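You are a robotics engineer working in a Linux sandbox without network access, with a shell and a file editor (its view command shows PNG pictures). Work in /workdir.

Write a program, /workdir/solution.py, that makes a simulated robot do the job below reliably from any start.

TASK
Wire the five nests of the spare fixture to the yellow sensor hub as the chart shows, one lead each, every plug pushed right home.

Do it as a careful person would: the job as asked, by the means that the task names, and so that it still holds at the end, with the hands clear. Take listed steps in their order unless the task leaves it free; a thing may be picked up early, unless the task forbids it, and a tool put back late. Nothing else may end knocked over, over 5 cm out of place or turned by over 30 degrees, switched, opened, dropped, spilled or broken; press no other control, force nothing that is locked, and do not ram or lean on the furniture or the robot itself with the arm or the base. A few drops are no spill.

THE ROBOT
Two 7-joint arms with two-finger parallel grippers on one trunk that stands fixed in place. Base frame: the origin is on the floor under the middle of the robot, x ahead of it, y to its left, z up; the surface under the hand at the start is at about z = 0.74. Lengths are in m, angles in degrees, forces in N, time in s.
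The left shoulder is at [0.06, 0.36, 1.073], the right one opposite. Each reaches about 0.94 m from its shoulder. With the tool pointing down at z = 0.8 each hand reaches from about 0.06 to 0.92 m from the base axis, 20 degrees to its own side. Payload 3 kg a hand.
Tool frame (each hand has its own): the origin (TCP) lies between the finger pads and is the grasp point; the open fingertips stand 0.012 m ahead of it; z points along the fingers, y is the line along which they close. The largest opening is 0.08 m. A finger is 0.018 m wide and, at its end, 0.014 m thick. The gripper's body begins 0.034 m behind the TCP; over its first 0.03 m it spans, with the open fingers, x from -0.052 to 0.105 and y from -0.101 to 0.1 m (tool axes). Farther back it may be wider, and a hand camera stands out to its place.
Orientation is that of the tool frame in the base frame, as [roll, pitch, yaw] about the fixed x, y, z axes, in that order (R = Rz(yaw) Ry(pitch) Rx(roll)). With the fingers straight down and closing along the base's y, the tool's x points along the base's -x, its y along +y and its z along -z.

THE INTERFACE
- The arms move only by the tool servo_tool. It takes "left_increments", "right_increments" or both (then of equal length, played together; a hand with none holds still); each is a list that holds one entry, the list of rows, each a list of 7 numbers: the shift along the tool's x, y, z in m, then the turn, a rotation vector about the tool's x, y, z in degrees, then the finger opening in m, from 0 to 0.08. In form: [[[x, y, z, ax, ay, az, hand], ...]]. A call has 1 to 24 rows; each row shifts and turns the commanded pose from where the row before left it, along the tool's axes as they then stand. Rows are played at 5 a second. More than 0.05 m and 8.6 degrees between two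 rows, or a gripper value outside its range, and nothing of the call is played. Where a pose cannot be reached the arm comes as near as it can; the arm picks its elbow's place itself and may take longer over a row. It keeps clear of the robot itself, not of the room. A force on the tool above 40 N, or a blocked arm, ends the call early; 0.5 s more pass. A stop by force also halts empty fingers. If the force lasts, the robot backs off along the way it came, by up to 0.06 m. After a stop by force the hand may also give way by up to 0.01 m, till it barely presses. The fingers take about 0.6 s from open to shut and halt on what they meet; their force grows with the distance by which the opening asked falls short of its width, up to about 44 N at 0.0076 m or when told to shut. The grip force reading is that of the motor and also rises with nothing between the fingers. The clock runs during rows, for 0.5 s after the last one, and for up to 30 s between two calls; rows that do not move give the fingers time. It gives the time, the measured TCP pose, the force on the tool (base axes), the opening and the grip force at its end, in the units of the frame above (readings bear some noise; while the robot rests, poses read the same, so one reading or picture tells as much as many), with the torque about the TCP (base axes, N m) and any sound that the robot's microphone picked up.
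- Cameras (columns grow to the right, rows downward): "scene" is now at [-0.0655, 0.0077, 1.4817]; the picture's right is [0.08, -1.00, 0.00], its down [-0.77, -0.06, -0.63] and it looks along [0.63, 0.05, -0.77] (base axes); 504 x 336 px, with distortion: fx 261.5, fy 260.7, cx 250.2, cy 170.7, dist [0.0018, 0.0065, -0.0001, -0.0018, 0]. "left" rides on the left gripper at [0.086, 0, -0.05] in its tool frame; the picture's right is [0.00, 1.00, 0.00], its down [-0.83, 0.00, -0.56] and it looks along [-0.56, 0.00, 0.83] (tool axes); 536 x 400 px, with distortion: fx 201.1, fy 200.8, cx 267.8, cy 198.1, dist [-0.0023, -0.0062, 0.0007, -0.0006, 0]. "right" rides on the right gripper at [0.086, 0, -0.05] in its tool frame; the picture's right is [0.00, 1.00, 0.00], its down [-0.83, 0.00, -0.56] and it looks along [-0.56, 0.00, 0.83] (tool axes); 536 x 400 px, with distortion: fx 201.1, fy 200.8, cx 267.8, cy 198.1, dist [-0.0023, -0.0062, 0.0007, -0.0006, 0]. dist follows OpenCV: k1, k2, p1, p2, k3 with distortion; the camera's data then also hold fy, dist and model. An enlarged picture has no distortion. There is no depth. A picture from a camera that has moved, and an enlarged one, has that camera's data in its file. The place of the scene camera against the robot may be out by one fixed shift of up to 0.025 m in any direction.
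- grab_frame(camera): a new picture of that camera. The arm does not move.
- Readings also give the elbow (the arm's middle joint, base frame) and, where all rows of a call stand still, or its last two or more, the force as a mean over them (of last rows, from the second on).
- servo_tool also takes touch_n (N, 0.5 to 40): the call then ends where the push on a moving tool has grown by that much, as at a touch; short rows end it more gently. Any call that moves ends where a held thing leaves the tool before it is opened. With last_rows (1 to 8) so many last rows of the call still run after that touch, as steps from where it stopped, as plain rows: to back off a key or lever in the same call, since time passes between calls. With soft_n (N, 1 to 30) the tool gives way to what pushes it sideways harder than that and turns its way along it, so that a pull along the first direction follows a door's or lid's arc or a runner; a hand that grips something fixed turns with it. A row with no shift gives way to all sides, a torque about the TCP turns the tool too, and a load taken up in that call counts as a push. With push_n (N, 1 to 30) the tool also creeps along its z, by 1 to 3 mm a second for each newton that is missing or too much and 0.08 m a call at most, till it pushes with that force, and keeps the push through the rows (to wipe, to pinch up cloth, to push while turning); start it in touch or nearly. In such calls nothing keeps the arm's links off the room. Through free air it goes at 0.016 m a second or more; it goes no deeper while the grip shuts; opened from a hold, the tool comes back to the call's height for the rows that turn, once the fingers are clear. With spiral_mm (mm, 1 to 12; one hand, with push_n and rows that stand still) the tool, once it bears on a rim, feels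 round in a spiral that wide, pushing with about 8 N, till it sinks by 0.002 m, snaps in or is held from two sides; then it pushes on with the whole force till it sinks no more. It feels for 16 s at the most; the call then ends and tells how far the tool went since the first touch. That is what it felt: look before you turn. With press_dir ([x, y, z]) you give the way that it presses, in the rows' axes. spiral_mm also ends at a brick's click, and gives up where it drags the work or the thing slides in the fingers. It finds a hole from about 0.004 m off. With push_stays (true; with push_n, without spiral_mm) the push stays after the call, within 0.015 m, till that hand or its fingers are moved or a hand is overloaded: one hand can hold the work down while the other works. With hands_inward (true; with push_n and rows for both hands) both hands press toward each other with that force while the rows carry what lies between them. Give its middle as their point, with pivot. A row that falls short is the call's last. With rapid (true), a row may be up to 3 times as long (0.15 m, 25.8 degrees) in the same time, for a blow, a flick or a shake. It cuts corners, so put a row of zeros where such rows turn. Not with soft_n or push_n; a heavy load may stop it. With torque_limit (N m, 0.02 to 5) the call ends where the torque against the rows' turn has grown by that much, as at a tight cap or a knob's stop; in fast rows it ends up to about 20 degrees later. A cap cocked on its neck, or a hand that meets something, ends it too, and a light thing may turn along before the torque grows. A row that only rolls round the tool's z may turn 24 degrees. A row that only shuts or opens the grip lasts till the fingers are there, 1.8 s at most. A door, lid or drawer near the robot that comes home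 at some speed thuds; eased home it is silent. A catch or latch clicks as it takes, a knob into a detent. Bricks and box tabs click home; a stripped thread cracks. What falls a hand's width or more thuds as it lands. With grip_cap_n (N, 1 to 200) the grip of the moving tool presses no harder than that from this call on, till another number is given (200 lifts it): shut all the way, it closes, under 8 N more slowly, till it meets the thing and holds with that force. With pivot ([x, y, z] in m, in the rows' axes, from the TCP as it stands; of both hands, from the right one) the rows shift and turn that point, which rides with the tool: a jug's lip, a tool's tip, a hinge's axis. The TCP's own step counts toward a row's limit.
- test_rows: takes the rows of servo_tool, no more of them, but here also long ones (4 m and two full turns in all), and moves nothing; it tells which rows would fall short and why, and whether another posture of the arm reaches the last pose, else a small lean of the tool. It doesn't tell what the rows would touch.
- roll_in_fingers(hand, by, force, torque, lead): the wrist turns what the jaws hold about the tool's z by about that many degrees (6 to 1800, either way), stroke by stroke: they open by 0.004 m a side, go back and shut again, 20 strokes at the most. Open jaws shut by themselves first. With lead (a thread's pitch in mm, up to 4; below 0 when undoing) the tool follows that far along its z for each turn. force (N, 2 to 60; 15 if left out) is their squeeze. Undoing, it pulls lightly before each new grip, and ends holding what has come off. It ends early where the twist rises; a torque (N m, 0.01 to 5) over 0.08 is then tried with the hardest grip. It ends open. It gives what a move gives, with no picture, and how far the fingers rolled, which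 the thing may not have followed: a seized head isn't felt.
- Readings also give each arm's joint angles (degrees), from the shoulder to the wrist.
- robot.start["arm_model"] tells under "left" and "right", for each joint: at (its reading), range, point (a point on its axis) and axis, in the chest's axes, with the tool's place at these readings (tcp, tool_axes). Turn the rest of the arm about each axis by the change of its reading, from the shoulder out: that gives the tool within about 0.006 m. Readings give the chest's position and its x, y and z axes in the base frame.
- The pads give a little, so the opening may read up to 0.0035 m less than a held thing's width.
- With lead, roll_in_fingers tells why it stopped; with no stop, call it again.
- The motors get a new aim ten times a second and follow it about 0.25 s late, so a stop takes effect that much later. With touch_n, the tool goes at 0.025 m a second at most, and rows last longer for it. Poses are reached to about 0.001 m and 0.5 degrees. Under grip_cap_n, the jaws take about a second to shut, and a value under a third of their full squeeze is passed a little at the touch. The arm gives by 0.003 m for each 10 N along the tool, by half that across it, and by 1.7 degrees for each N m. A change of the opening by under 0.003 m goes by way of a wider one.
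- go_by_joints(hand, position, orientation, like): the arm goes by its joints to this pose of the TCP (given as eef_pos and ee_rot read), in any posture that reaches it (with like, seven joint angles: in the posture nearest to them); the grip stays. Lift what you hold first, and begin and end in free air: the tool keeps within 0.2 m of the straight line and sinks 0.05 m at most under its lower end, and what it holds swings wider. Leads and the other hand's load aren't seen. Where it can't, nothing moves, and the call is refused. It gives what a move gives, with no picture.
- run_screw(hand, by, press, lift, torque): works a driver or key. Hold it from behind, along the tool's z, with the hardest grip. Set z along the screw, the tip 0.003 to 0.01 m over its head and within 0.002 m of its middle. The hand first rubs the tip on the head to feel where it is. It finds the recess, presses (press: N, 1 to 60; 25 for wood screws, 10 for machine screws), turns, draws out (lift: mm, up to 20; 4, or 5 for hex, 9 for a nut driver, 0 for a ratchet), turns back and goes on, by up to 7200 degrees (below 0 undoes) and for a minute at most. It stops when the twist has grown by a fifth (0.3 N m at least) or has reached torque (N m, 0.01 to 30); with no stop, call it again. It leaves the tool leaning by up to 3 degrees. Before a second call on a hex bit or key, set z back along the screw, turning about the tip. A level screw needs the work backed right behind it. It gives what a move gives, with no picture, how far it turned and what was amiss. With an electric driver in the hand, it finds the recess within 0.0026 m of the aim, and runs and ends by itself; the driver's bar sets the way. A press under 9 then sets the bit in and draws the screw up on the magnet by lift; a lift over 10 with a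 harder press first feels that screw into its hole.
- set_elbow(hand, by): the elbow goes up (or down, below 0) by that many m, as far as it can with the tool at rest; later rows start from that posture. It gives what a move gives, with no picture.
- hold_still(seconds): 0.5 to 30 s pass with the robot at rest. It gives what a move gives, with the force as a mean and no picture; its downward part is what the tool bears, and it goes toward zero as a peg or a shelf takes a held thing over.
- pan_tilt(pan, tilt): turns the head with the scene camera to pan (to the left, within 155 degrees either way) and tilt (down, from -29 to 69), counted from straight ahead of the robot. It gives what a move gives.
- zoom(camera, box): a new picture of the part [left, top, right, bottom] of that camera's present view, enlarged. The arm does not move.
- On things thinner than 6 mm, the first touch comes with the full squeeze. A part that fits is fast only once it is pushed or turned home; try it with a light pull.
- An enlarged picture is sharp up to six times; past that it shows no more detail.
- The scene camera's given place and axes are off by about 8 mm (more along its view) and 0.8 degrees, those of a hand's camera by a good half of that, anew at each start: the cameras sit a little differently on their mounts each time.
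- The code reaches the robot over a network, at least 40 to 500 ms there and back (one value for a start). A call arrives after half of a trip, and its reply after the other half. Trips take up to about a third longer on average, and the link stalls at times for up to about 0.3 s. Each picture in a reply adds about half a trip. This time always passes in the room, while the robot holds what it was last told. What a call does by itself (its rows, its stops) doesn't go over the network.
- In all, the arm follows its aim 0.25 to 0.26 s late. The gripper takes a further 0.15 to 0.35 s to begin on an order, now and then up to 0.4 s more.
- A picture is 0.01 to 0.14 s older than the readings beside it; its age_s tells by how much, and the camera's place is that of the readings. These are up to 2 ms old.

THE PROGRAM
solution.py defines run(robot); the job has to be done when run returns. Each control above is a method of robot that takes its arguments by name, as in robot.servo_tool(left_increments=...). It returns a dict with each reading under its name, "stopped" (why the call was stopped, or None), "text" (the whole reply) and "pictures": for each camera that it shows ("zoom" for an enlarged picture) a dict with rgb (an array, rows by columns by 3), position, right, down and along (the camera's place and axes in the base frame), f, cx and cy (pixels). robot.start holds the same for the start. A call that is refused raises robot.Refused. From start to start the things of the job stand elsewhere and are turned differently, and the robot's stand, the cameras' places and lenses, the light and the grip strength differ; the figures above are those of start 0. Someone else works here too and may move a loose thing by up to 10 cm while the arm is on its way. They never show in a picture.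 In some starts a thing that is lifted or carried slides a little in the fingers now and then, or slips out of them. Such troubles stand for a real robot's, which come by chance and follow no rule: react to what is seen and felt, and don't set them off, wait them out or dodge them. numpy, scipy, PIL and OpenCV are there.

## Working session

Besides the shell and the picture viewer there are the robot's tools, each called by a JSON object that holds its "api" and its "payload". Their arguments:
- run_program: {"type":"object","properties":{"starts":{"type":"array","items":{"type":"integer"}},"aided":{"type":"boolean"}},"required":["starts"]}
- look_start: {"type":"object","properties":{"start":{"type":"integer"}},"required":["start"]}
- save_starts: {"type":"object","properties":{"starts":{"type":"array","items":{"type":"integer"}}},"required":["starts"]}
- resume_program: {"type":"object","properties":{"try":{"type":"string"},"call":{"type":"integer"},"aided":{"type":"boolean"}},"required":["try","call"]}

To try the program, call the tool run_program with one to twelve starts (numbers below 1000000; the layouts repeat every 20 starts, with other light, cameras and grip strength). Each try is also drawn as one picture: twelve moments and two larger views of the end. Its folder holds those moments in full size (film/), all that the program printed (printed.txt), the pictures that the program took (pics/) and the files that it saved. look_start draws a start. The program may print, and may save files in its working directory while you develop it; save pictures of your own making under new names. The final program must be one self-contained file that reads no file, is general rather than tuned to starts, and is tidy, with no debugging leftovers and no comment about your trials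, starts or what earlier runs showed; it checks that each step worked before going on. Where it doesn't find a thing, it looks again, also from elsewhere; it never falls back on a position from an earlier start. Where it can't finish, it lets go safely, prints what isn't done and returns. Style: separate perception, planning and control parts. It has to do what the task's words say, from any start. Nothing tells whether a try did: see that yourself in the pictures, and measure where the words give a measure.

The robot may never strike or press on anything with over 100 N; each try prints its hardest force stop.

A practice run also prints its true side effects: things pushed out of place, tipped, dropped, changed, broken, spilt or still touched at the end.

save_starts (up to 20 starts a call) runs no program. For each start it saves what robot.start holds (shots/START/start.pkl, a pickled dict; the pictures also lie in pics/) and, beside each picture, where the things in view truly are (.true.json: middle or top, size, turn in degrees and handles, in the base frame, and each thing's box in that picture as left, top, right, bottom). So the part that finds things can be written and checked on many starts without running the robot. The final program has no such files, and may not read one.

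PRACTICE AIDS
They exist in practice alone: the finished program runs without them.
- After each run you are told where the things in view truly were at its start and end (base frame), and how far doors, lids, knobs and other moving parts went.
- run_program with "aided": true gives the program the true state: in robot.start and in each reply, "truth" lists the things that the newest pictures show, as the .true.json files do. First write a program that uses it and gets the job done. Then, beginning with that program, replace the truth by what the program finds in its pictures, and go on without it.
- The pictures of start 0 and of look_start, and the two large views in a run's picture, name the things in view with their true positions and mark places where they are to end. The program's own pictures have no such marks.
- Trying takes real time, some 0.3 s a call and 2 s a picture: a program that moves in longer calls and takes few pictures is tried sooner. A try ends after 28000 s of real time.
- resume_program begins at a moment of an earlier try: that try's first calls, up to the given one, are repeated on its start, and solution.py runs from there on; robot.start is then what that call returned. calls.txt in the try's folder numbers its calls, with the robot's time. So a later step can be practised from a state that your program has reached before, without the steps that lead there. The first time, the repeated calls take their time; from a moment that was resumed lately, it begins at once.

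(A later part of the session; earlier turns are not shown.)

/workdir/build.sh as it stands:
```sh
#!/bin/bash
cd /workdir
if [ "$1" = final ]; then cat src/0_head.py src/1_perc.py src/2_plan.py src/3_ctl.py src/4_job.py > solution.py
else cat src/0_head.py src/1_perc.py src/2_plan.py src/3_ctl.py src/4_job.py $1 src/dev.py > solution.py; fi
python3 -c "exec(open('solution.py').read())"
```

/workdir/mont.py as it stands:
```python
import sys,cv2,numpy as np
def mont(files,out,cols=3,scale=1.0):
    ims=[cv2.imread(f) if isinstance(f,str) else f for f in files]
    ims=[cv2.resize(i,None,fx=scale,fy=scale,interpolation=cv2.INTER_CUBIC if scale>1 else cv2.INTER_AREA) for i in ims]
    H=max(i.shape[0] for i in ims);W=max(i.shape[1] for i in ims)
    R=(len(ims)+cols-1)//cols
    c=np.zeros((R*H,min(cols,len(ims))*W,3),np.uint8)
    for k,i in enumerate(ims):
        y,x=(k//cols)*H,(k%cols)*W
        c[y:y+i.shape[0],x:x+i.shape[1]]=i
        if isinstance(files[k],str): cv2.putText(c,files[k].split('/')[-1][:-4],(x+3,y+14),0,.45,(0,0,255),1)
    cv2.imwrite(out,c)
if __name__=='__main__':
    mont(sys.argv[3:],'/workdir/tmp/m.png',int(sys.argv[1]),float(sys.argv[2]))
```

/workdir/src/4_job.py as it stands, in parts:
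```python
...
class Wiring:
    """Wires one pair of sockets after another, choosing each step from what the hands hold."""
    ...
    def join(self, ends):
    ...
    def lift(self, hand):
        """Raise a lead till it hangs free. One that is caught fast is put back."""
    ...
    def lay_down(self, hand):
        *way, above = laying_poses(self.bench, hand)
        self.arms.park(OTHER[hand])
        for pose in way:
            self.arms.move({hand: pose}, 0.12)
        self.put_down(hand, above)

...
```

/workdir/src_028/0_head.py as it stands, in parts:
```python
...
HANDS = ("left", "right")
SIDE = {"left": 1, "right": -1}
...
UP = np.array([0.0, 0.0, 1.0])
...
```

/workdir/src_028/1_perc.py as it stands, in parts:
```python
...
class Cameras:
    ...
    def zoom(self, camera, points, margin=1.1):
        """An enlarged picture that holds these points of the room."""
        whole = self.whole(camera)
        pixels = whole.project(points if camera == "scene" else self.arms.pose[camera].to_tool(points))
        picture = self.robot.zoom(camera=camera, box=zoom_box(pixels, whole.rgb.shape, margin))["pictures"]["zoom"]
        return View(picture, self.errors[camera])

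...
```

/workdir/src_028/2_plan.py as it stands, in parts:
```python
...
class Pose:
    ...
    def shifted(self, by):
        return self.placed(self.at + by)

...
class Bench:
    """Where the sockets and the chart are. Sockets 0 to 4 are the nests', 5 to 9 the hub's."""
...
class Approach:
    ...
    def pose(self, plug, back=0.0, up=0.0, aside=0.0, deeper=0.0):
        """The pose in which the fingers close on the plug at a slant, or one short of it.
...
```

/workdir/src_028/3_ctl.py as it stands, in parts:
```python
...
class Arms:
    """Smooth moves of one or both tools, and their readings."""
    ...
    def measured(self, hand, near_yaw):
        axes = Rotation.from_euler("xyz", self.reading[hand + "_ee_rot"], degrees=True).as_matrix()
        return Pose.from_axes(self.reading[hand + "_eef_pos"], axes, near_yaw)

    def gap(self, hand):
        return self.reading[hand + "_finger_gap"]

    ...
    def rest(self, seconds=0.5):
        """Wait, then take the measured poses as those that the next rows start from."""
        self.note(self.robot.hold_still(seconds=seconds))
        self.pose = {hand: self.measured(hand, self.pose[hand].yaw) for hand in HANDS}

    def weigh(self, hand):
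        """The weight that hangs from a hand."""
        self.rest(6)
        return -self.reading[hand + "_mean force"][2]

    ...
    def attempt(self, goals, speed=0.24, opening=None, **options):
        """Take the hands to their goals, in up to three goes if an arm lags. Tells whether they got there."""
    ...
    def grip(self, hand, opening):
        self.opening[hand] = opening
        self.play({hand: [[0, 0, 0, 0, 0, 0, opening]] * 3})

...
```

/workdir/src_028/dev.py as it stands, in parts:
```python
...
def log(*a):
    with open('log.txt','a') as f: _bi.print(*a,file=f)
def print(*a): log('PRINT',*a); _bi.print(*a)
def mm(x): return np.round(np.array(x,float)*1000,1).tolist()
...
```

View /workdir/tmp/m.png

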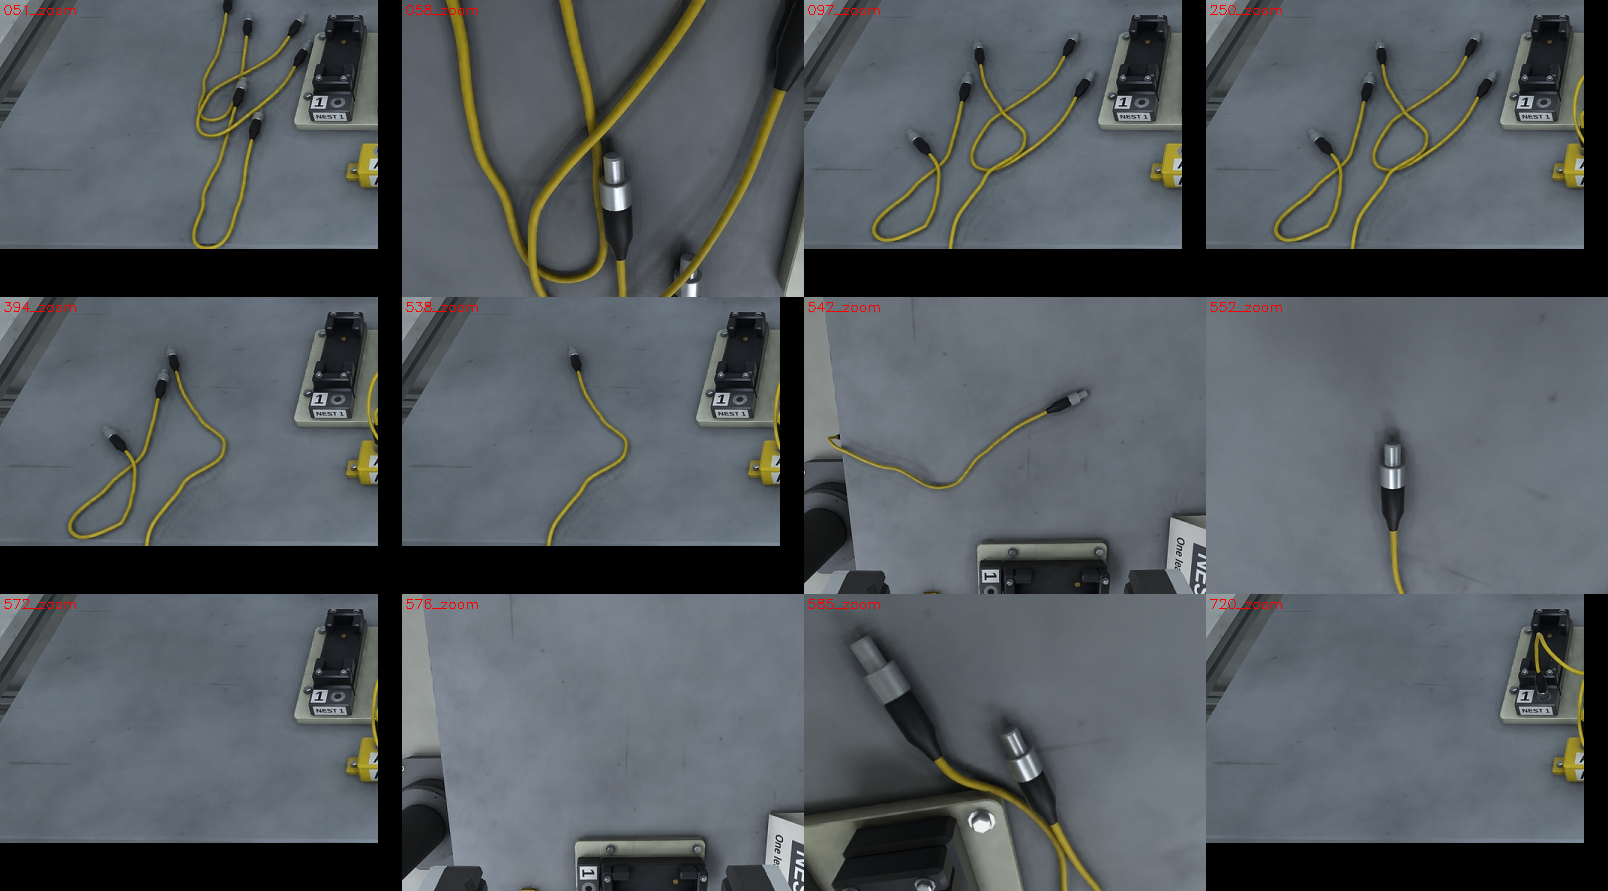

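```bash
cd /workdir && sed -n '492,519p' runs/030_start202/calls.txt | awk '{printf "%s:%s:%s  ", $1,$2,substr($4,1,5)}'; echo; echo; ls runs/030_start201/film; ls runs/030_start201/pics | grep png | sort -n | head -70 | tr '\n' ' '; echo; sed -n '40,100p' runs/030_start201/calls.txt | awk '{printf "%s:%s:%s  ", $1,$2,substr($4,1,5)}'; echo; cat src/x1.py; cat src/x2.py src/x3.py src/x4.py; nproc
```

```text
492:1104.2:servo  493:1109.1:servo  494:1111.5:servo  495:1112.8:hold_  496:1113.0:zoom  497:1114.6:servo  498:1116.2:servo  499:1117.4:hold_  500:1120.4:servo  501:1121.7:hold_  502:1124.5:servo  503:1126.3:servo  504:1127.5:hold_  505:1132.8:servo  506:1143.5:servo  507:1146.1:servo  508:1147.3:hold_  509:1151.3:servo  510:1155.2:servo  511:1156.8:servo  512:1158.1:hold_  513:1161.1:servo  514:1165.1:servo  515:1165.4:zoom  516:1165.8:zoom  517:1169.6:servo  518:1170.8:hold_  519:1171.1:zoom  

00_0s.png
01_44s.png
02_91s.png
03_133s.png
04_228s.png
05_363s.png
06_565s.png
07_748s.png
08_921s.png
09_1077s.png
10_1326s.png
11_1555s.png
000_left.png 000_right.png 000_scene.png 006_scene.png 010_left.png 014_left.png 018_left.png 022_left.png 030_right.png 034_right.png 038_right.png 042_right.png 047_zoom.png 048_zoom.png 052_zoom.png 053_zoom.png 058_zoom.png 079_zoom.png 080_zoom.png 087_zoom.png 113_left.png 116_zoom.png 118_zoom.png 121_zoom.png 124_zoom.png 126_zoom.png 128_zoom.png 135_zoom.png 148_right.png 151_zoom.png 153_zoom.png 155_zoom.png 158_zoom.png 161_zoom.png 163_zoom.png 170_zoom.png 180_zoom.png 183_zoom.png 206_zoom.png 210_zoom.png 234_zoom.png 235_zoom.png 241_zoom.png 263_right.png 267_zoom.png 269_zoom.png 271_zoom.png 274_zoom.png 276_zoom.png 278_zoom.png 284_zoom.png 296_left.png 299_zoom.png 301_zoom.png 303_zoom.png 305_zoom.png 307_zoom.png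 310_zoom.png 312_zoom.png 314_zoom.png 316_zoom.png 318_zoom.png 320_zoom.png 323_zoom.png 325_zoom.png 327_zoom.png 329_zoom.png 331_zoom.png 338_zoom.png 346_zoom.png 
40:73.2:zoom  41:73.3:zoom  42:80.8:servo  43:83.0:servo  44:84.0:hold_  45:84.1:zoom  46:85.8:servo  47:87.2:servo  48:88.3:hold_  49:91.3:servo  50:92.3:hold_  51:95.1:servo  52:96.9:servo  53:98.0:hold_  54:99.4:servo  55:100.4:hold_  56:101.4:servo  57:103.0:servo  58:104.1:hold_  59:106.9:servo  60:111.7:servo  61:111.8:zoom  62:111.9:zoom  63:118.1:servo  64:122.1:servo  65:124.3:servo  66:125.4:hold_  67:125.5:zoom  68:130.3:servo  69:131.8:servo  70:132.8:hold_  71:135.6:servo  72:136.7:hold_  73:139.3:servo  74:140.9:servo  75:142.0:hold_  76:147.0:servo  77:157.8:servo  78:168.6:servo  79:175.1:hold_  80:176.1:servo  81:181.2:servo  82:187.8:hold_  83:188.9:hold_  84:192.3:servo  85:195.7:servo  86:197.3:hold_  87:197.4:grab_  88:199.4:servo  89:200.5:hold_  90:200.6:zoom  91:202.2:hold_  92:202.2:zoom  93:203.5:hold_  94:203.6:zoom  95:206.0:servo  96:207.1:hold_  97:207.2:zoom  98:208.7:hold_  99:208.8:zoom  100:210.1:hold_  

def run(robot):
    spy=Spy(robot); A=Arms(spy)
    nests=[np.array([.5189,y,.7742]) for y in(.1965,.1032,.010,-.0831,-.1761)]
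    hubs=dict(zip('ABCDE',[np.array([.4339,y,.7742]) for y in(.1282,.0741,.02,-.0341,-.0881)]))
    def plugs(cam,box=None):
        spy.grab_frame(camera=cam) if box is None else spy.zoom(camera=cam,box=box)
        return true_plugs(spy)
    def park(h): return Pose([.45,SIDE[h]*.5,1.1])
    def hanging(h,near):
        out=[]
        for k in range(2):
            t=min(plugs(h),key=lambda t:np.linalg.norm(t['centre']-near)); out.append(t['centre']); log('HANG',t['centre'],t['tilt'])
        return np.mean(out,0)
    def catch(h,near,heading):
        P=Pose(near,heading,32); back=-level(heading); side=P.axes[:,1]*SIDE[h]
        A.move({h:P.shifted(back*.11)},opening={h:.08}); A.rest(4)
        c=hanging(h,near)
        P=Pose(c+[0,0,.010]-P.axes[:,2]*.003,heading,32)
        A.move({h:P.shifted(back*.06+side*.024)},speed=.1); A.rest(3)
        c=hanging(h,near); plugs(h,[168,170,368,320])
        P=Pose(c+[0,0,.010]-P.axes[:,2]*.003,heading,32)
        A.move({h:P.shifted(side*.024)},speed=.05)
        A.move({h:P},speed=.025,opening={h:.032}); plugs(h)
        A.grip(h,0); plugs(h,[178,215,358,350])
    def inhand(h):
        A.rest(); t=min(plugs(h,[168,210,368,360]),key=lambda t:np.linalg.norm(t['centre']-A.place(h)))
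        c=(t['centre']-A.place(h))@A.axes(h); log('INHAND',h,mm(c),t['tilt'],A.pose[h].angles); return c,t['tilt']
    A.move({h:park(h) for h in HANDS})
    for n,x,a,at in[(3,'E','right',(.626,-.396)),(2,'A','left',(.656,.313)),(4,'B','left',(.604,.398)),(1,'D','right',(.727,-.17))]:
        b=OTHER[a]; s=SIDE[a]
        log('==== lead',n,x)
        A.move({a:Pose([.5,s*.36,1.1])})
        t=min(plugs(a),key=lambda t:np.linalg.norm(np.array(t['centre'][:2])-at))
        yaw=t['yaw']+90; d=level(yaw)
        P=Pose(np.array(t['centre'])-d*.008,yaw,0,-180*s); P.at[2]=.7523
        A.move({a:Pose(P.at*[1,1,0]+[0,0,1.05],*P.angles)},opening={a:.03})
        A.move({a:P.shifted([0,0,.08])}); A.rest(); plugs(a)
        A.move({a:P.shifted([0,0,.012])},speed=.1)
        A.move({a:P.shifted([0,0,-.004])},speed=.02,touch_n=3)
        A.move({a:A.pose[a].shifted([0,0,.0007])}); A.grip(a,0)
        A.move({a:P.shifted([0,0,.3])},speed=.15); plugs('scene')
        st=np.array([.52,.01+s*.35,0])
        H=Pose(st+[0,0,1.18],0,45,-180*s).shifted([.04,0,0])
        A.move({a:H},speed=.15); A.rest(1)
        A.move({a:H.shifted([0,0,.17])},speed=.08); plugs('scene')
        far=heading_of(st-[.06,-s*.36,0])
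        A.move({b:Pose([.42,-s*.05,1.12],far,32)})
        catch(b,st+[0,0,.92],far)
        plugs('scene')
        # swap
        A.move({a:Pose(st+[0,s*.13,1.16],-50*s,40,-90*s),b:Pose(st+[-.02,-s*.13,1.12],far,45,90*s)}); plugs('scene')
        hold=Pose(st+level(far)*.05+[0,0,1.35],far,75,180*s)
        A.move({a:Pose(st+[-.03,s*.04,.98],-40*s,32,0),b:hold}); plugs('scene')
        A.grip(a,.03); A.rest(2); plugs('scene'); A.grip(a,.08)
        catch(a,st+[0,0,.92],-40*s)
        plugs('scene')
        mid=(nests[n-1]+hubs[x])/2
        target={'left':nests[n-1],'right':hubs[x]} if nests[n-1][1]>hubs[x][1] else {'right':nests[n-1],'left':hubs[x]}
        isnest={h:target[h] is nests[n-1] for h in HANDS}
        def upright(h,at,th): return Pose(at,0,-th,-180*SIDE[h]) if isnest[h] else Pose(at,0,th,0)
        A.move({a:Pose(st+[0,s*.1,1.14],-20*s,20,0),b:Pose(st+[0,-s*.17,1.14],far/2,20,180*s)}); plugs('scene')
        A.move({h:upright(h,[target[h][0],mid[1]+SIDE[h]*.13,1.06],0) for h in HANDS}); plugs('scene')
        G={h:inhand(h) for h in HANDS}
        first=[h for h in HANDS if isnest[h]][0]
        for h in(first,OTHER[first]):
            c,th=G[h]; tip=c+.028*np.array([np.sin(np.radians(th)),0,np.cos(np.radians(th))])
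            P=upright(h,[0,0,0],th); P.at=target[h]-P.axes@tip
            goals={h:P.shifted([0,0,.04])}
            if h==first: goals[OTHER[h]]=upright(OTHER[h],target[OTHER[h]]*[1,0,0]+[-.02,target[h][1]-SIDE[h]*.22,.98],20)
            A.move(goals,speed=.15); A.rest(); plugs('scene',[120,70,380,240]); plugs(h)
            A.move({h:P.shifted([0,0,.003])},speed=.04,touch_n=5); A.rest()
            ok=A.press(h,20,spiral_mm=4); log('PRESS',ok,mm(A.place(h)-P.at)); plugs(h,[148,180,388,360])
            A.grip(h,.028); P=A.pose[h]
            out=P.axes@[1,0,0]; out=unit(out*[1,1,0])
            A.move({h:P.shifted(-P.axes[:,2]*.03+out*.015)},speed=.05,touch_n=5)
            A.move({h:A.pose[h].shifted(out*.02+[0,SIDE[h]*.0,.2])},speed=.1)
            A.move({h:park(h)}); plugs('scene',[120,70,380,240])
        log('SEATED',[(t['centre'],t['tilt']) for t in plugs('scene',[170,110,330,230]) if t['centre'][2]>.77])

def _after(self,what):
    self.cameras.frame('scene'); log('AFTER',what,[t['centre'] for t in _SPY.truth if t['name'].startswith('sensor') and t['centre'][2]>.77 and t['name']!='sensor hub'])
def _w(self):
    for k in range(9):
        self.arms.park(*HANDS)
        if self.arms.reading['time_s']>640: break
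        self.sockets=share_sockets(self.bench,self.pairs[0]); what=('cable','plug','cable','caught')[(k+int(self.bench.hub[0]*20))%4]
        try:
            if what=='cable':
                v=self.table_views(False); h=HANDS[k//2%2]
                self.lay_out_anew({h:v[h]},self.bench.obstacles())
            else:
                self.pick(); h=self.holders()[0]
                if what=='caught':
                    self.hold_up(h); self.catch(OTHER[h]); self.hand_over(h); h=OTHER[h]
                self.lay_down(h)
        except Trouble as t: print(what,t); continue
        _after(self,what)
Wiring.wire_all=_w

def run(robot):
    robot.start=robot.hold_still(seconds=.5)
    A=Arms(robot); A.opening={'left':0,'right':.028}; A.pose['right']=A.measured('right',180)
    W=Wiring(A,None,None,[]); W.withdraw('right')

_plan_approach=plan_approach; _k=[0]
def plan_approach(usual,plug,retries):
    _k[0]+=1
    a=_plan_approach(usual,plug,retries+(3 if _k[0] in(2,5) and not retries else 0))
    log(' TURN',usual.hand,'near' if plug.middle[1]*SIDE[usual.hand]>0 else 'far','side',usual.side*SIDE[usual.hand],a.turn,round(usual.ease(plug),2),round(a.ease(plug),2))
    return a
2
```

```bash
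cd /workdir && cat > tmp/chk030.py <<'E'
D={201:[((.568,-.226),(.484,-.03)),((.568,.053),(.483,.079)),((.568,-.133),(.483,.024)),((.568,.146),(.483,-.083)),((.568,-.04),(.483,-.138))],
204:[((.568,.096),(.483,-.134)),((.568,.003),(.483,.028)),((.568,-.09),(.483,-.188)),((.568,-.276),(.483,-.08)),((.568,-.183),(.483,-.025))],
208:[((.568,-.083),(.483,.074)),((.568,.196),(.483,-.034)),((.568,.01),(.483,-.088)),((.568,-.176),(.483,.02)),((.568,.104),(.483,.128))],
209:[((.568,-.326),(.483,-.13)),((.568,.046),(.482,-.183)),((.568,-.047),(.483,-.022)),((.568,-.14),(.483,-.238)),((.568,-.233),(.483,-.076))],
216:[((.518,-.233),(.433,-.076)),((.518,-.14),(.433,-.238)),((.518,-.047),(.433,-.021)),((.518,-.326),(.433,-.13)),((.518,.046),(.433,-.184))],
218:[((.568,.146),(.482,-.084)),((.568,-.133),(.483,.024)),((.568,-.225),(.484,-.03)),((.568,.053),(.483,.078)),((.568,-.04),(.483,-.138))],
219:[((.619,-.176),(.533,.02)),((.618,.01),(.533,-.088)),((.618,-.083),(.533,.074)),((.618,.196),(.533,-.034)),((.618,.103),(.533,.128))],
220:[((.518,.196),(.433,-.034)),((.518,.01),(.433,-.088)),((.518,-.083),(.433,.075)),((.518,-.176),(.433,.02)),((.518,.103),(.433,.128))],
223:[((.618,.146),(.533,-.084)),((.618,.053),(.533,.078)),((.618,-.04),(.533,-.138)),((.618,-.133),(.533,.024)),((.618,-.226),(.533,-.03))],
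227:[((.668,-.083),(.583,.075)),((.667,.103),(.583,.128)),((.668,-.176),(.583,.02)),((.668,.196),(.583,-.034)),((.668,.01),(.584,-.088))],
230:[((.518,.146),(.433,-.084)),((.518,.053),(.433,.078)),((.518,-.04),(.433,-.138)),((.518,-.226),(.433,-.03)),((.518,-.133),(.433,.024))]}
for s,P in D.items():
    hub=sorted((p[1][1] for p in P),reverse=True)
    print(s,''.join('ABCDE'[hub.index(p[1][1])] for p in sorted(P,key=lambda p:-p[0][1])))
E
python3 tmp/chk030.py
python3 - <<'E'
import cv2,glob,sys
sys.path.insert(0,'/workdir')
from mont import mont
ims=[]
for s in (201,204,208,209,216,218,219,220,223,227,230):
    im=cv2.imread(sorted(glob.glob(f'/workdir/runs/030_start{s}/film/*.png'))[-1])[30:280,130:510].copy()
    cv2.putText(im,str(s),(3,18),0,.6,(0,0,255),2); ims.append(im)
mont(ims,'/workdir/tmp/ends.png',4,1.2)
E
```

```text
201 DAEBC
204 DAEBC
208 DAEBC
209 DAEBC
216 DAEBC
218 DAEBC
219 DAEBC
220 DAEBC
223 DAEBC
227 DAEBC
230 DAEBC
```

View /workdir/tmp/ends.png

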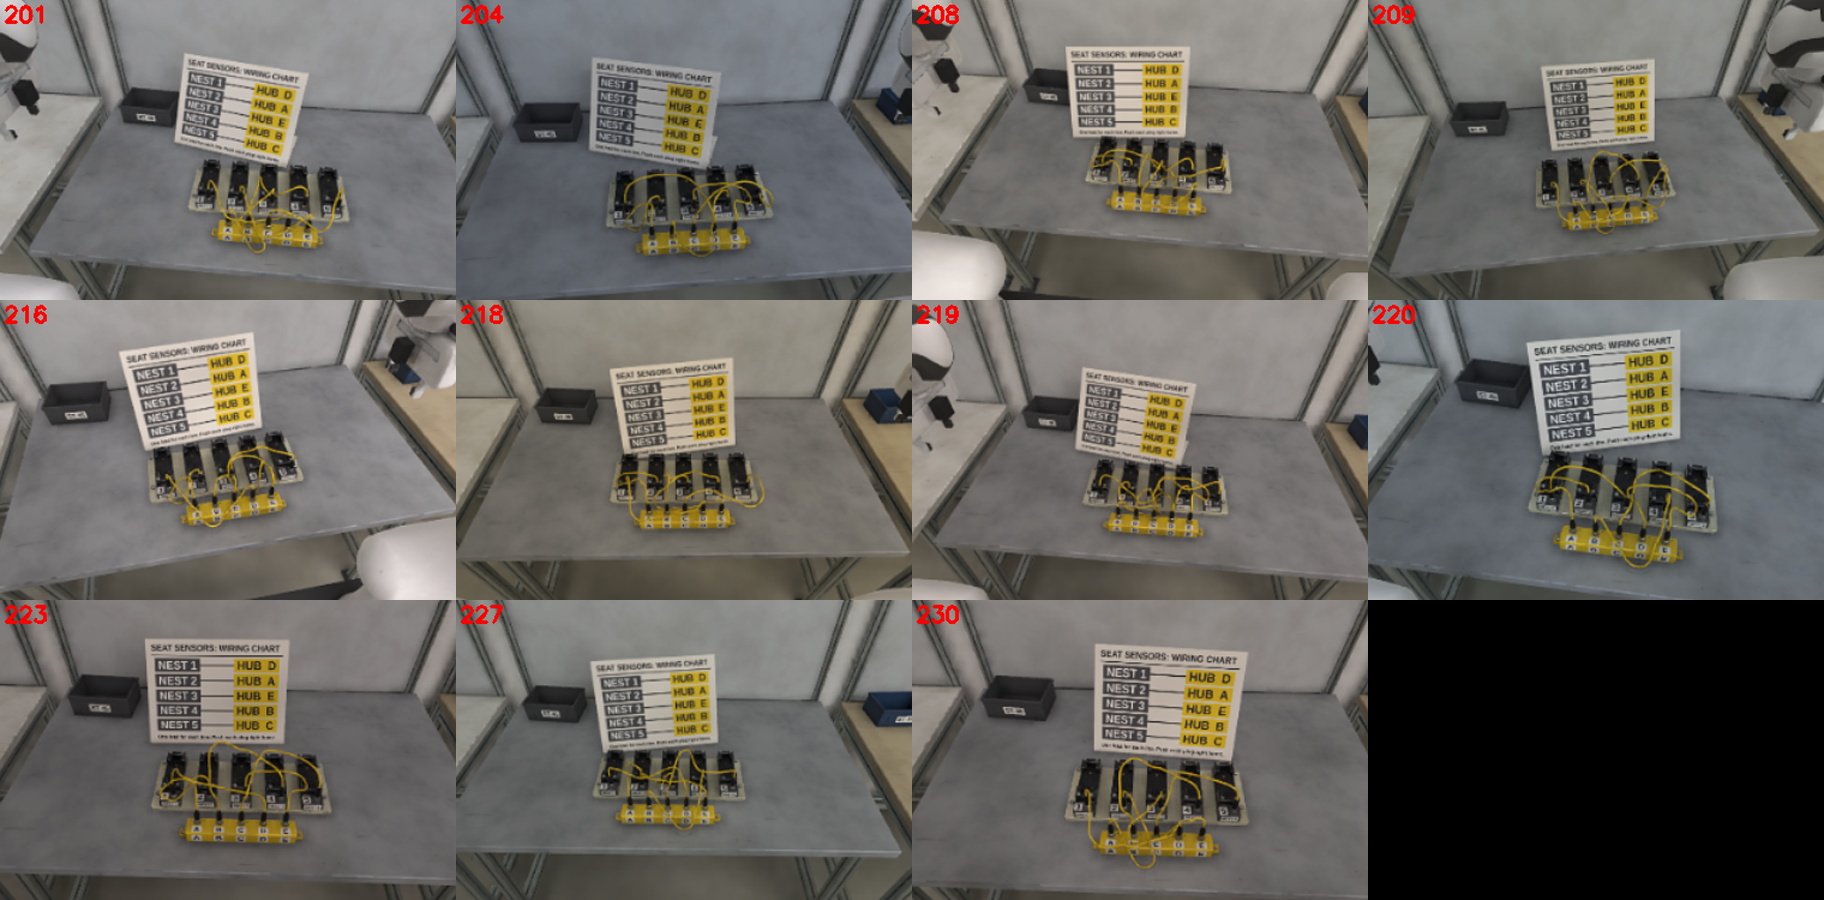

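```bash
cd /workdir && cp -r src src_029 && cat > src/x5.py <<'E'

def run(robot):
    A=Arms(robot); A.rest()
    h=min(HANDS,key=A.gap); A.opening[h]=0; A.pose[h]=A.measured(h,-60*SIDE[h])
    log('STATE',h,mm(A.pose[h].at),A.pose[h].yaw,A.pose[h].lean,A.reading[h+'_wrist_force'],A.gap(h))
    robot.grab_frame(camera=h); robot.grab_frame(camera='scene')
    s=A.pose[h]
    A.attempt({h:s.shifted(0.1*UP)},0.1,touch_n=5)
    log('STATE',h,mm(A.pose[h].at),A.reading[h+'_wrist_force'],A.reading[h+'_ft_torque'],A.gap(h))
    robot.grab_frame(camera=h)
    A.attempt({h:s.shifted(0.02*UP)},0.1)
    log('STATE',h,mm(A.pose[h].at),A.reading[h+'_wrist_force'],A.reading[h+'_ft_torque'],A.gap(h))
    robot.grab_frame(camera=h)
    A.grip(h,.03); robot.grab_frame(camera=h)
E
./build.sh src/x5.py
```

```text
(no output)
```

{"api": "resume_program", "payload": {"try": "030_start201", "call": 53, "aided": true}}

```text
start 201: the program ran to its end; ended at 105 s after 10 calls; force stops 0; side effects: none; picture: runs/031_start201/film.png
truly, at the start (base frame, m): sensor lead middle [0.566, 0.489, 0.743]; sensor plug middle [0.718, 0.439, 0.747], turned -114.0 degrees; sensor plug middle [0.648, 0.43, 0.747], turned -114.0 degrees; sensor lead middle [0.569, 0.302, 0.743]; sensor plug middle [0.712, 0.374, 0.747], turned -74.0 degrees; sensor plug middle [0.669, 0.318, 0.747], turned -68.0 degrees; sensor lead middle [0.567, 0.325, 0.745]; sensor plug middle [0.716, 0.264, 0.747], turned -106.0 degrees; sensor plug middle [0.637, 0.254, 0.748], turned -123.0 degrees; sensor lead middle [0.609, -0.326, 0.743]; sensor plug middle [0.756, -0.265, 0.747], turned -73.0 degrees; sensor plug middle [0.71, -0.317, 0.747], turned -73.0 degrees; sensor lead middle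 [0.618, -0.373, 0.744]; sensor plug middle [0.773, -0.374, 0.747], turned -119.0 degrees; sensor plug middle [0.703, -0.377, 0.748], turned -119.0 degrees; wiring chart middle [0.912, 0.091, 0.873], turned -104.0 degrees
truly, at the end (base frame, m): sensor lead middle [0.566, 0.489, 0.743]; sensor plug middle [0.718, 0.439, 0.747], turned -114.0 degrees; sensor plug middle [0.648, 0.43, 0.747], turned -114.0 degrees; sensor lead middle [0.569, 0.302, 0.743]; sensor plug middle [0.712, 0.374, 0.747], turned -74.0 degrees; sensor plug middle [0.669, 0.318, 0.747], turned -68.0 degrees; sensor lead middle [0.567, 0.325, 0.745]; sensor plug middle [0.716, 0.264, 0.747], turned -106.0 degrees; sensor plug middle [0.637, 0.254, 0.748], turned -123.0 degrees; sensor lead middle [0.607, -0.318, 0.743]; sensor plug middle [0.757, -0.267, 0.748], turned -81.0 degrees; sensor plug middle [0.71, -0.317, 0.748], turned -73.0 degrees; sensor lead middle [0.618, -0.373, 0.744]; sensor plug middle [0.773, -0.374, 0.747], turned -119.0 degrees; sensor plug middle [0.703, -0.377, 0.748], turned -119.0 degrees; wiring chart middle [0.912, 0.091, 0.873], turned -104.0 degrees
```

```bash
cd /workdir && R=$(ls runs | tail -1) && echo $R && cat runs/$R/log.txt | cut -c1-260 && python3 mont.py 3 1 runs/030_start201/pics/058_zoom.png runs/$R/p/*.png
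```

```text
031_start201
STATE right [761.5, -275.4, 757.0] 172.6196630835745 [ 1.26177156  7.39914981 -0.        ] [-0.3, -14.8, 0.6] 0.014
#4 t100.7 glide {'touch_n': 5} R11 [762,-277,758] F[0,-3,-1] g13.5 J[3,52,2,87,8,38,-174]
   TEXT stopped in row 3 (right hand): touch
STATE right [761.6, -276.8, 757.6] [1.4, -3.5, 0.2] [-0.03, -0.04, 0.11] 0.0135
#7 t102.9 glide  R2 [761,-274,777] F[0,1,0] g13.5 J[3,50,2,88,8,40,-173]
STATE right [761.5, -275.4, 777.0] [0.4, 1.0, -0.1] [-0.02, 0.0, 0.0] 0.0135
#9 t104.6 grip  R3 [762,-274,777] F[0,0,0] g30.5 J[3,50,2,88,8,40,-173]
END 104.6
```

View /workdir/tmp/m.png

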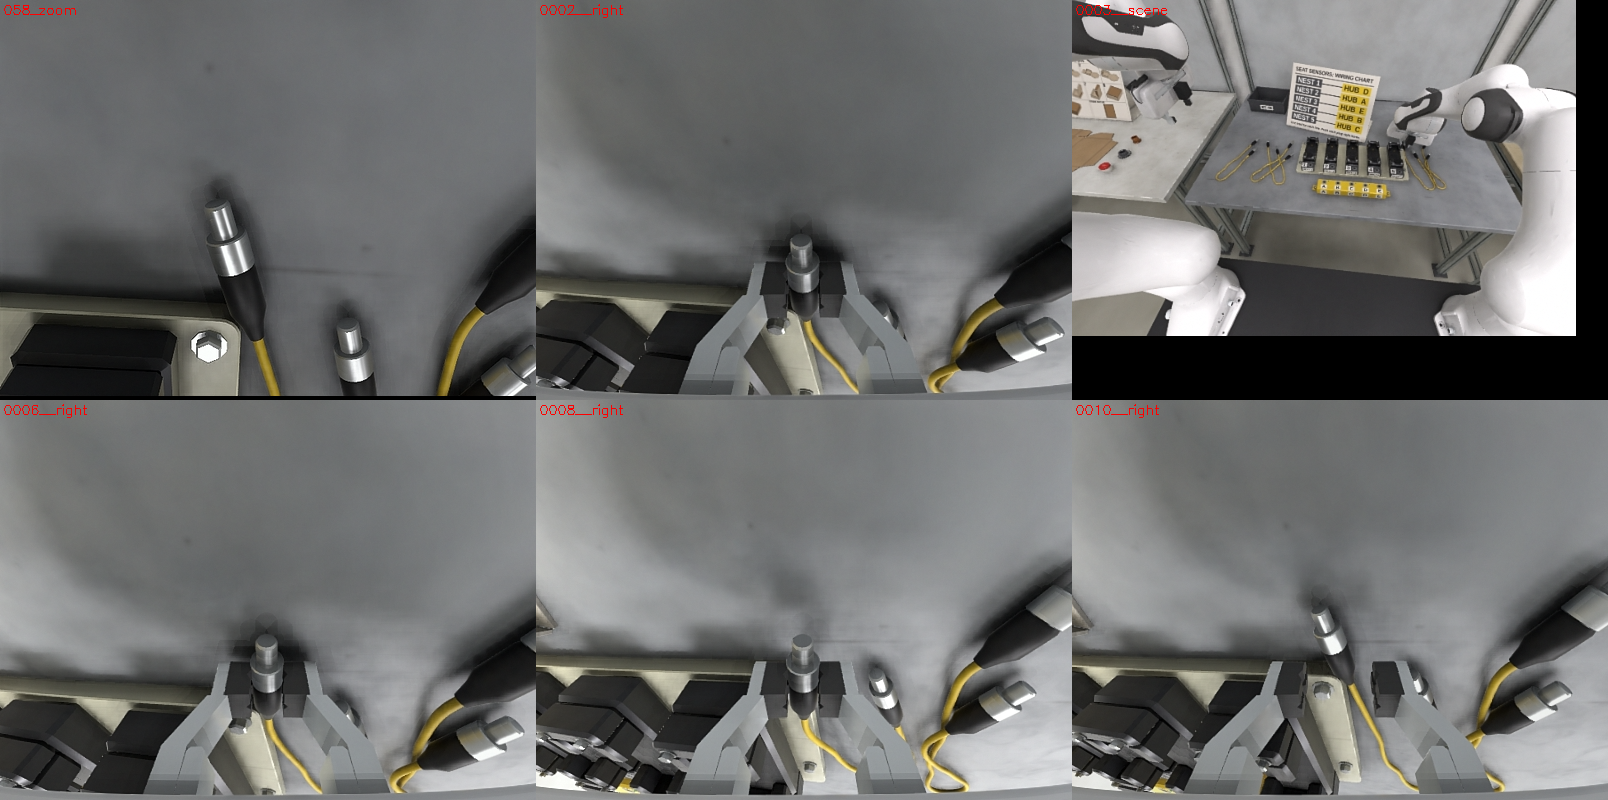

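```bash
cd /workdir && cat > src/x6.py <<'E'

def _bench(x,y):
    S=np.array([[x+.085,y-.01+.093*k,.774] for k in(2,1,0,-1,-2)]+[[x,y+.054*k,.774] for k in(2,1,0,-1,-2)])
    return Bench(S,np.array([[x+.36,y+.2,.74],[x+.36,y-.15,.74]]))
def run(robot):
    A=Arms(robot); A.rest()
    h=min(HANDS,key=A.gap); A.opening[h]=0; A.pose[h]=A.measured(h,-60*SIDE[h])
    log('STATE',h,mm(A.pose[h].at),A.pose[h].yaw,A.pose[h].lean,A.reading[h+'_wrist_force'],A.gap(h))
    robot.grab_frame(camera=h)
    play=A.play
    def p(rows,**k):
        r=play(rows,**k)
        if h in rows:
            robot.zoom(camera='scene',box=[20,20,320,220])
        return r
    A.play=p
    W=Wiring(A,None,_bench(.533,.02),[])
    W.lift(h); robot.grab_frame(camera=h); log('W',A.weigh(h)); W.lay_down(h)
E
./build.sh src/x6.py
```

```text
(no output)
```

{"api": "resume_program", "payload": {"try": "030_start202", "call": 52, "aided": true}}

```text
start 202: the program ran to its end; ended at 190 s after 33 calls; force stops 0; side effects: none; picture: runs/032_start202/film.png
truly, at the start (base frame, m): sensor lead middle [0.71, 0.384, 0.743]; sensor plug middle [0.866, 0.414, 0.747], turned -81.0 degrees; sensor plug middle [0.812, 0.37, 0.747], turned -81.0 degrees; sensor lead middle [0.503, 0.33, 0.743]; sensor plug middle [0.662, 0.347, 0.747], turned -89.0 degrees; sensor plug middle [0.602, 0.31, 0.747], turned -89.0 degrees; sensor lead middle [0.664, 0.337, 0.748]; sensor plug middle [0.811, 0.293, 0.747], turned -104.0 degrees; sensor plug middle [0.745, 0.272, 0.747], turned -104.0 degrees; sensor lead middle [0.701, -0.253, 0.743]; sensor plug middle [0.842, -0.184, 0.747], turned -74.0 degrees; sensor plug middle [0.794, -0.235, 0.747], turned -74.0 degrees; sensor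 lead middle [0.604, -0.237, 0.747]; sensor plug middle [0.753, -0.289, 0.747], turned -113.0 degrees; sensor plug middle [0.684, -0.299, 0.747], turned -113.0 degrees
truly, at the end (base frame, m): sensor lead middle [0.507, 0.457, 0.745]; sensor plug middle [0.676, 0.457, 0.748], turned -85.0 degrees; sensor plug middle [0.566, 0.488, 0.748], turned -41.0 degrees; sensor lead middle [0.562, 0.394, 0.745]; sensor plug middle [0.388, 0.394, 0.682], turned 111.0 degrees; sensor plug middle [0.763, 0.472, 0.748], turned -67.0 degrees; sensor lead middle [0.613, 0.375, 0.744]; sensor plug middle [0.773, 0.335, 0.748], turned -100.0 degrees; sensor plug middle [0.672, 0.296, 0.748], turned -109.0 degrees; sensor lead middle [0.701, -0.253, 0.743]; sensor plug middle [0.842, -0.184, 0.747], turned -74.0 degrees; sensor plug middle [0.794, -0.235, 0.747], turned -74.0 degrees; sensor lead middle [0.604, -0.237, 0.747]; sensor plug middle [0.753, -0.289, 0.747], turned -113.0 degrees; sensor plug middle [0.684, -0.299, 0.747], turned -113.0 degrees
```

```bash
cd /workdir && R=$(ls runs | tail -1) && echo $R && cat runs/$R/log.txt | cut -c1-200 && python3 mont.py 4 .85 runs/$R/p/*.png
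```

```text
032_start202
STATE left [652.6, 346.6, 752.9] -191.19947639949646 [ 0.3331324   0.13792186 -0.        ] [-0.2, -1.0, 0.7] 0.0145
#3 t114.0 lift/glide/p {'touch_n': 5} L11 [653,347,853] F[0,0,0] g14.9 J[6,25,-5,118,3,35,-192]
#5 t124.7 lift/glide/p {'touch_n': 5} L22 [627,348,1066] F[0,0,0] g14.8 J[6,-2,-4,125,0,44,-189]
#7 t135.4 lift/glide/p {'touch_n': 5} L22 [600,347,1280] F[1,1,0] g14.9 J[9,-18,-7,115,-3,57,-187]
 WEIGH left 0.79
W 0.79
#11 t144.2 lay_down/park/glide/p  R2 [450,-500,1100] F[0,1,0] g80.0 J[-6,-25,-11,139,-5,65,-104]
#12 t149.8 lay_down/glide/p  L24 [681,398,1310] F[0,-1,1] g15.0 J[0,-7,-3,104,2,47,-100]
#14 t155.8 lay_down/glide/p  L24 [760,450,1341] F[1,0,-1] g15.1 J[-4,4,-4,90,9,40,-12]
#16 t161.4 lay_down/glide/p  L22 [686,450,1095] F[0,-1,0] g15.0 J[-4,3,-4,117,5,36,-12]
#18 t166.9 lay_down/glide/p  L22 [612,449,851] F[0,0,0] g15.0 J[-4,21,-4,125,3,32,-11]
#20 t169.8 lay_down/put_down/glide/p  L9 [513,449,851] F[0,0,0] g15.1 J[-4,9,-6,144,2,25,-12]
#22 t172.1 lay_down/put_down/glide/p {'touch_n': 2.5} L20 [512,449,849] F[0,0,0] g15.1 J[-4,10,-5,144,2,25,-12]
   TEXT stopped in row 5 (left hand): touch
#25 t175.5 lay_down/put_down/grip/p  L3 [512,449,849] F[0,0,-1] g29.9 J[-4,10,-5,144,2,25,-12]
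#28 t180.6 lay_down/put_down/glide/p  L11 [463,449,864] F[0,0,1] g29.9 J[-5,1,-7,153,0,24,-12]
#30 t183.2 lay_down/put_down/park/rise/glide/p  L7 [462,448,1031] F[-1,0,0] g29.9 J[-5,-20,-6,146,-2,54,-10]
#32 t189.9 lay_down/put_down/park/glide/p  L23 [450,500,1100] F[-1,0,0] g80.1 J[6,-26,-23,139,-11,66,-100]
END 189.9
```

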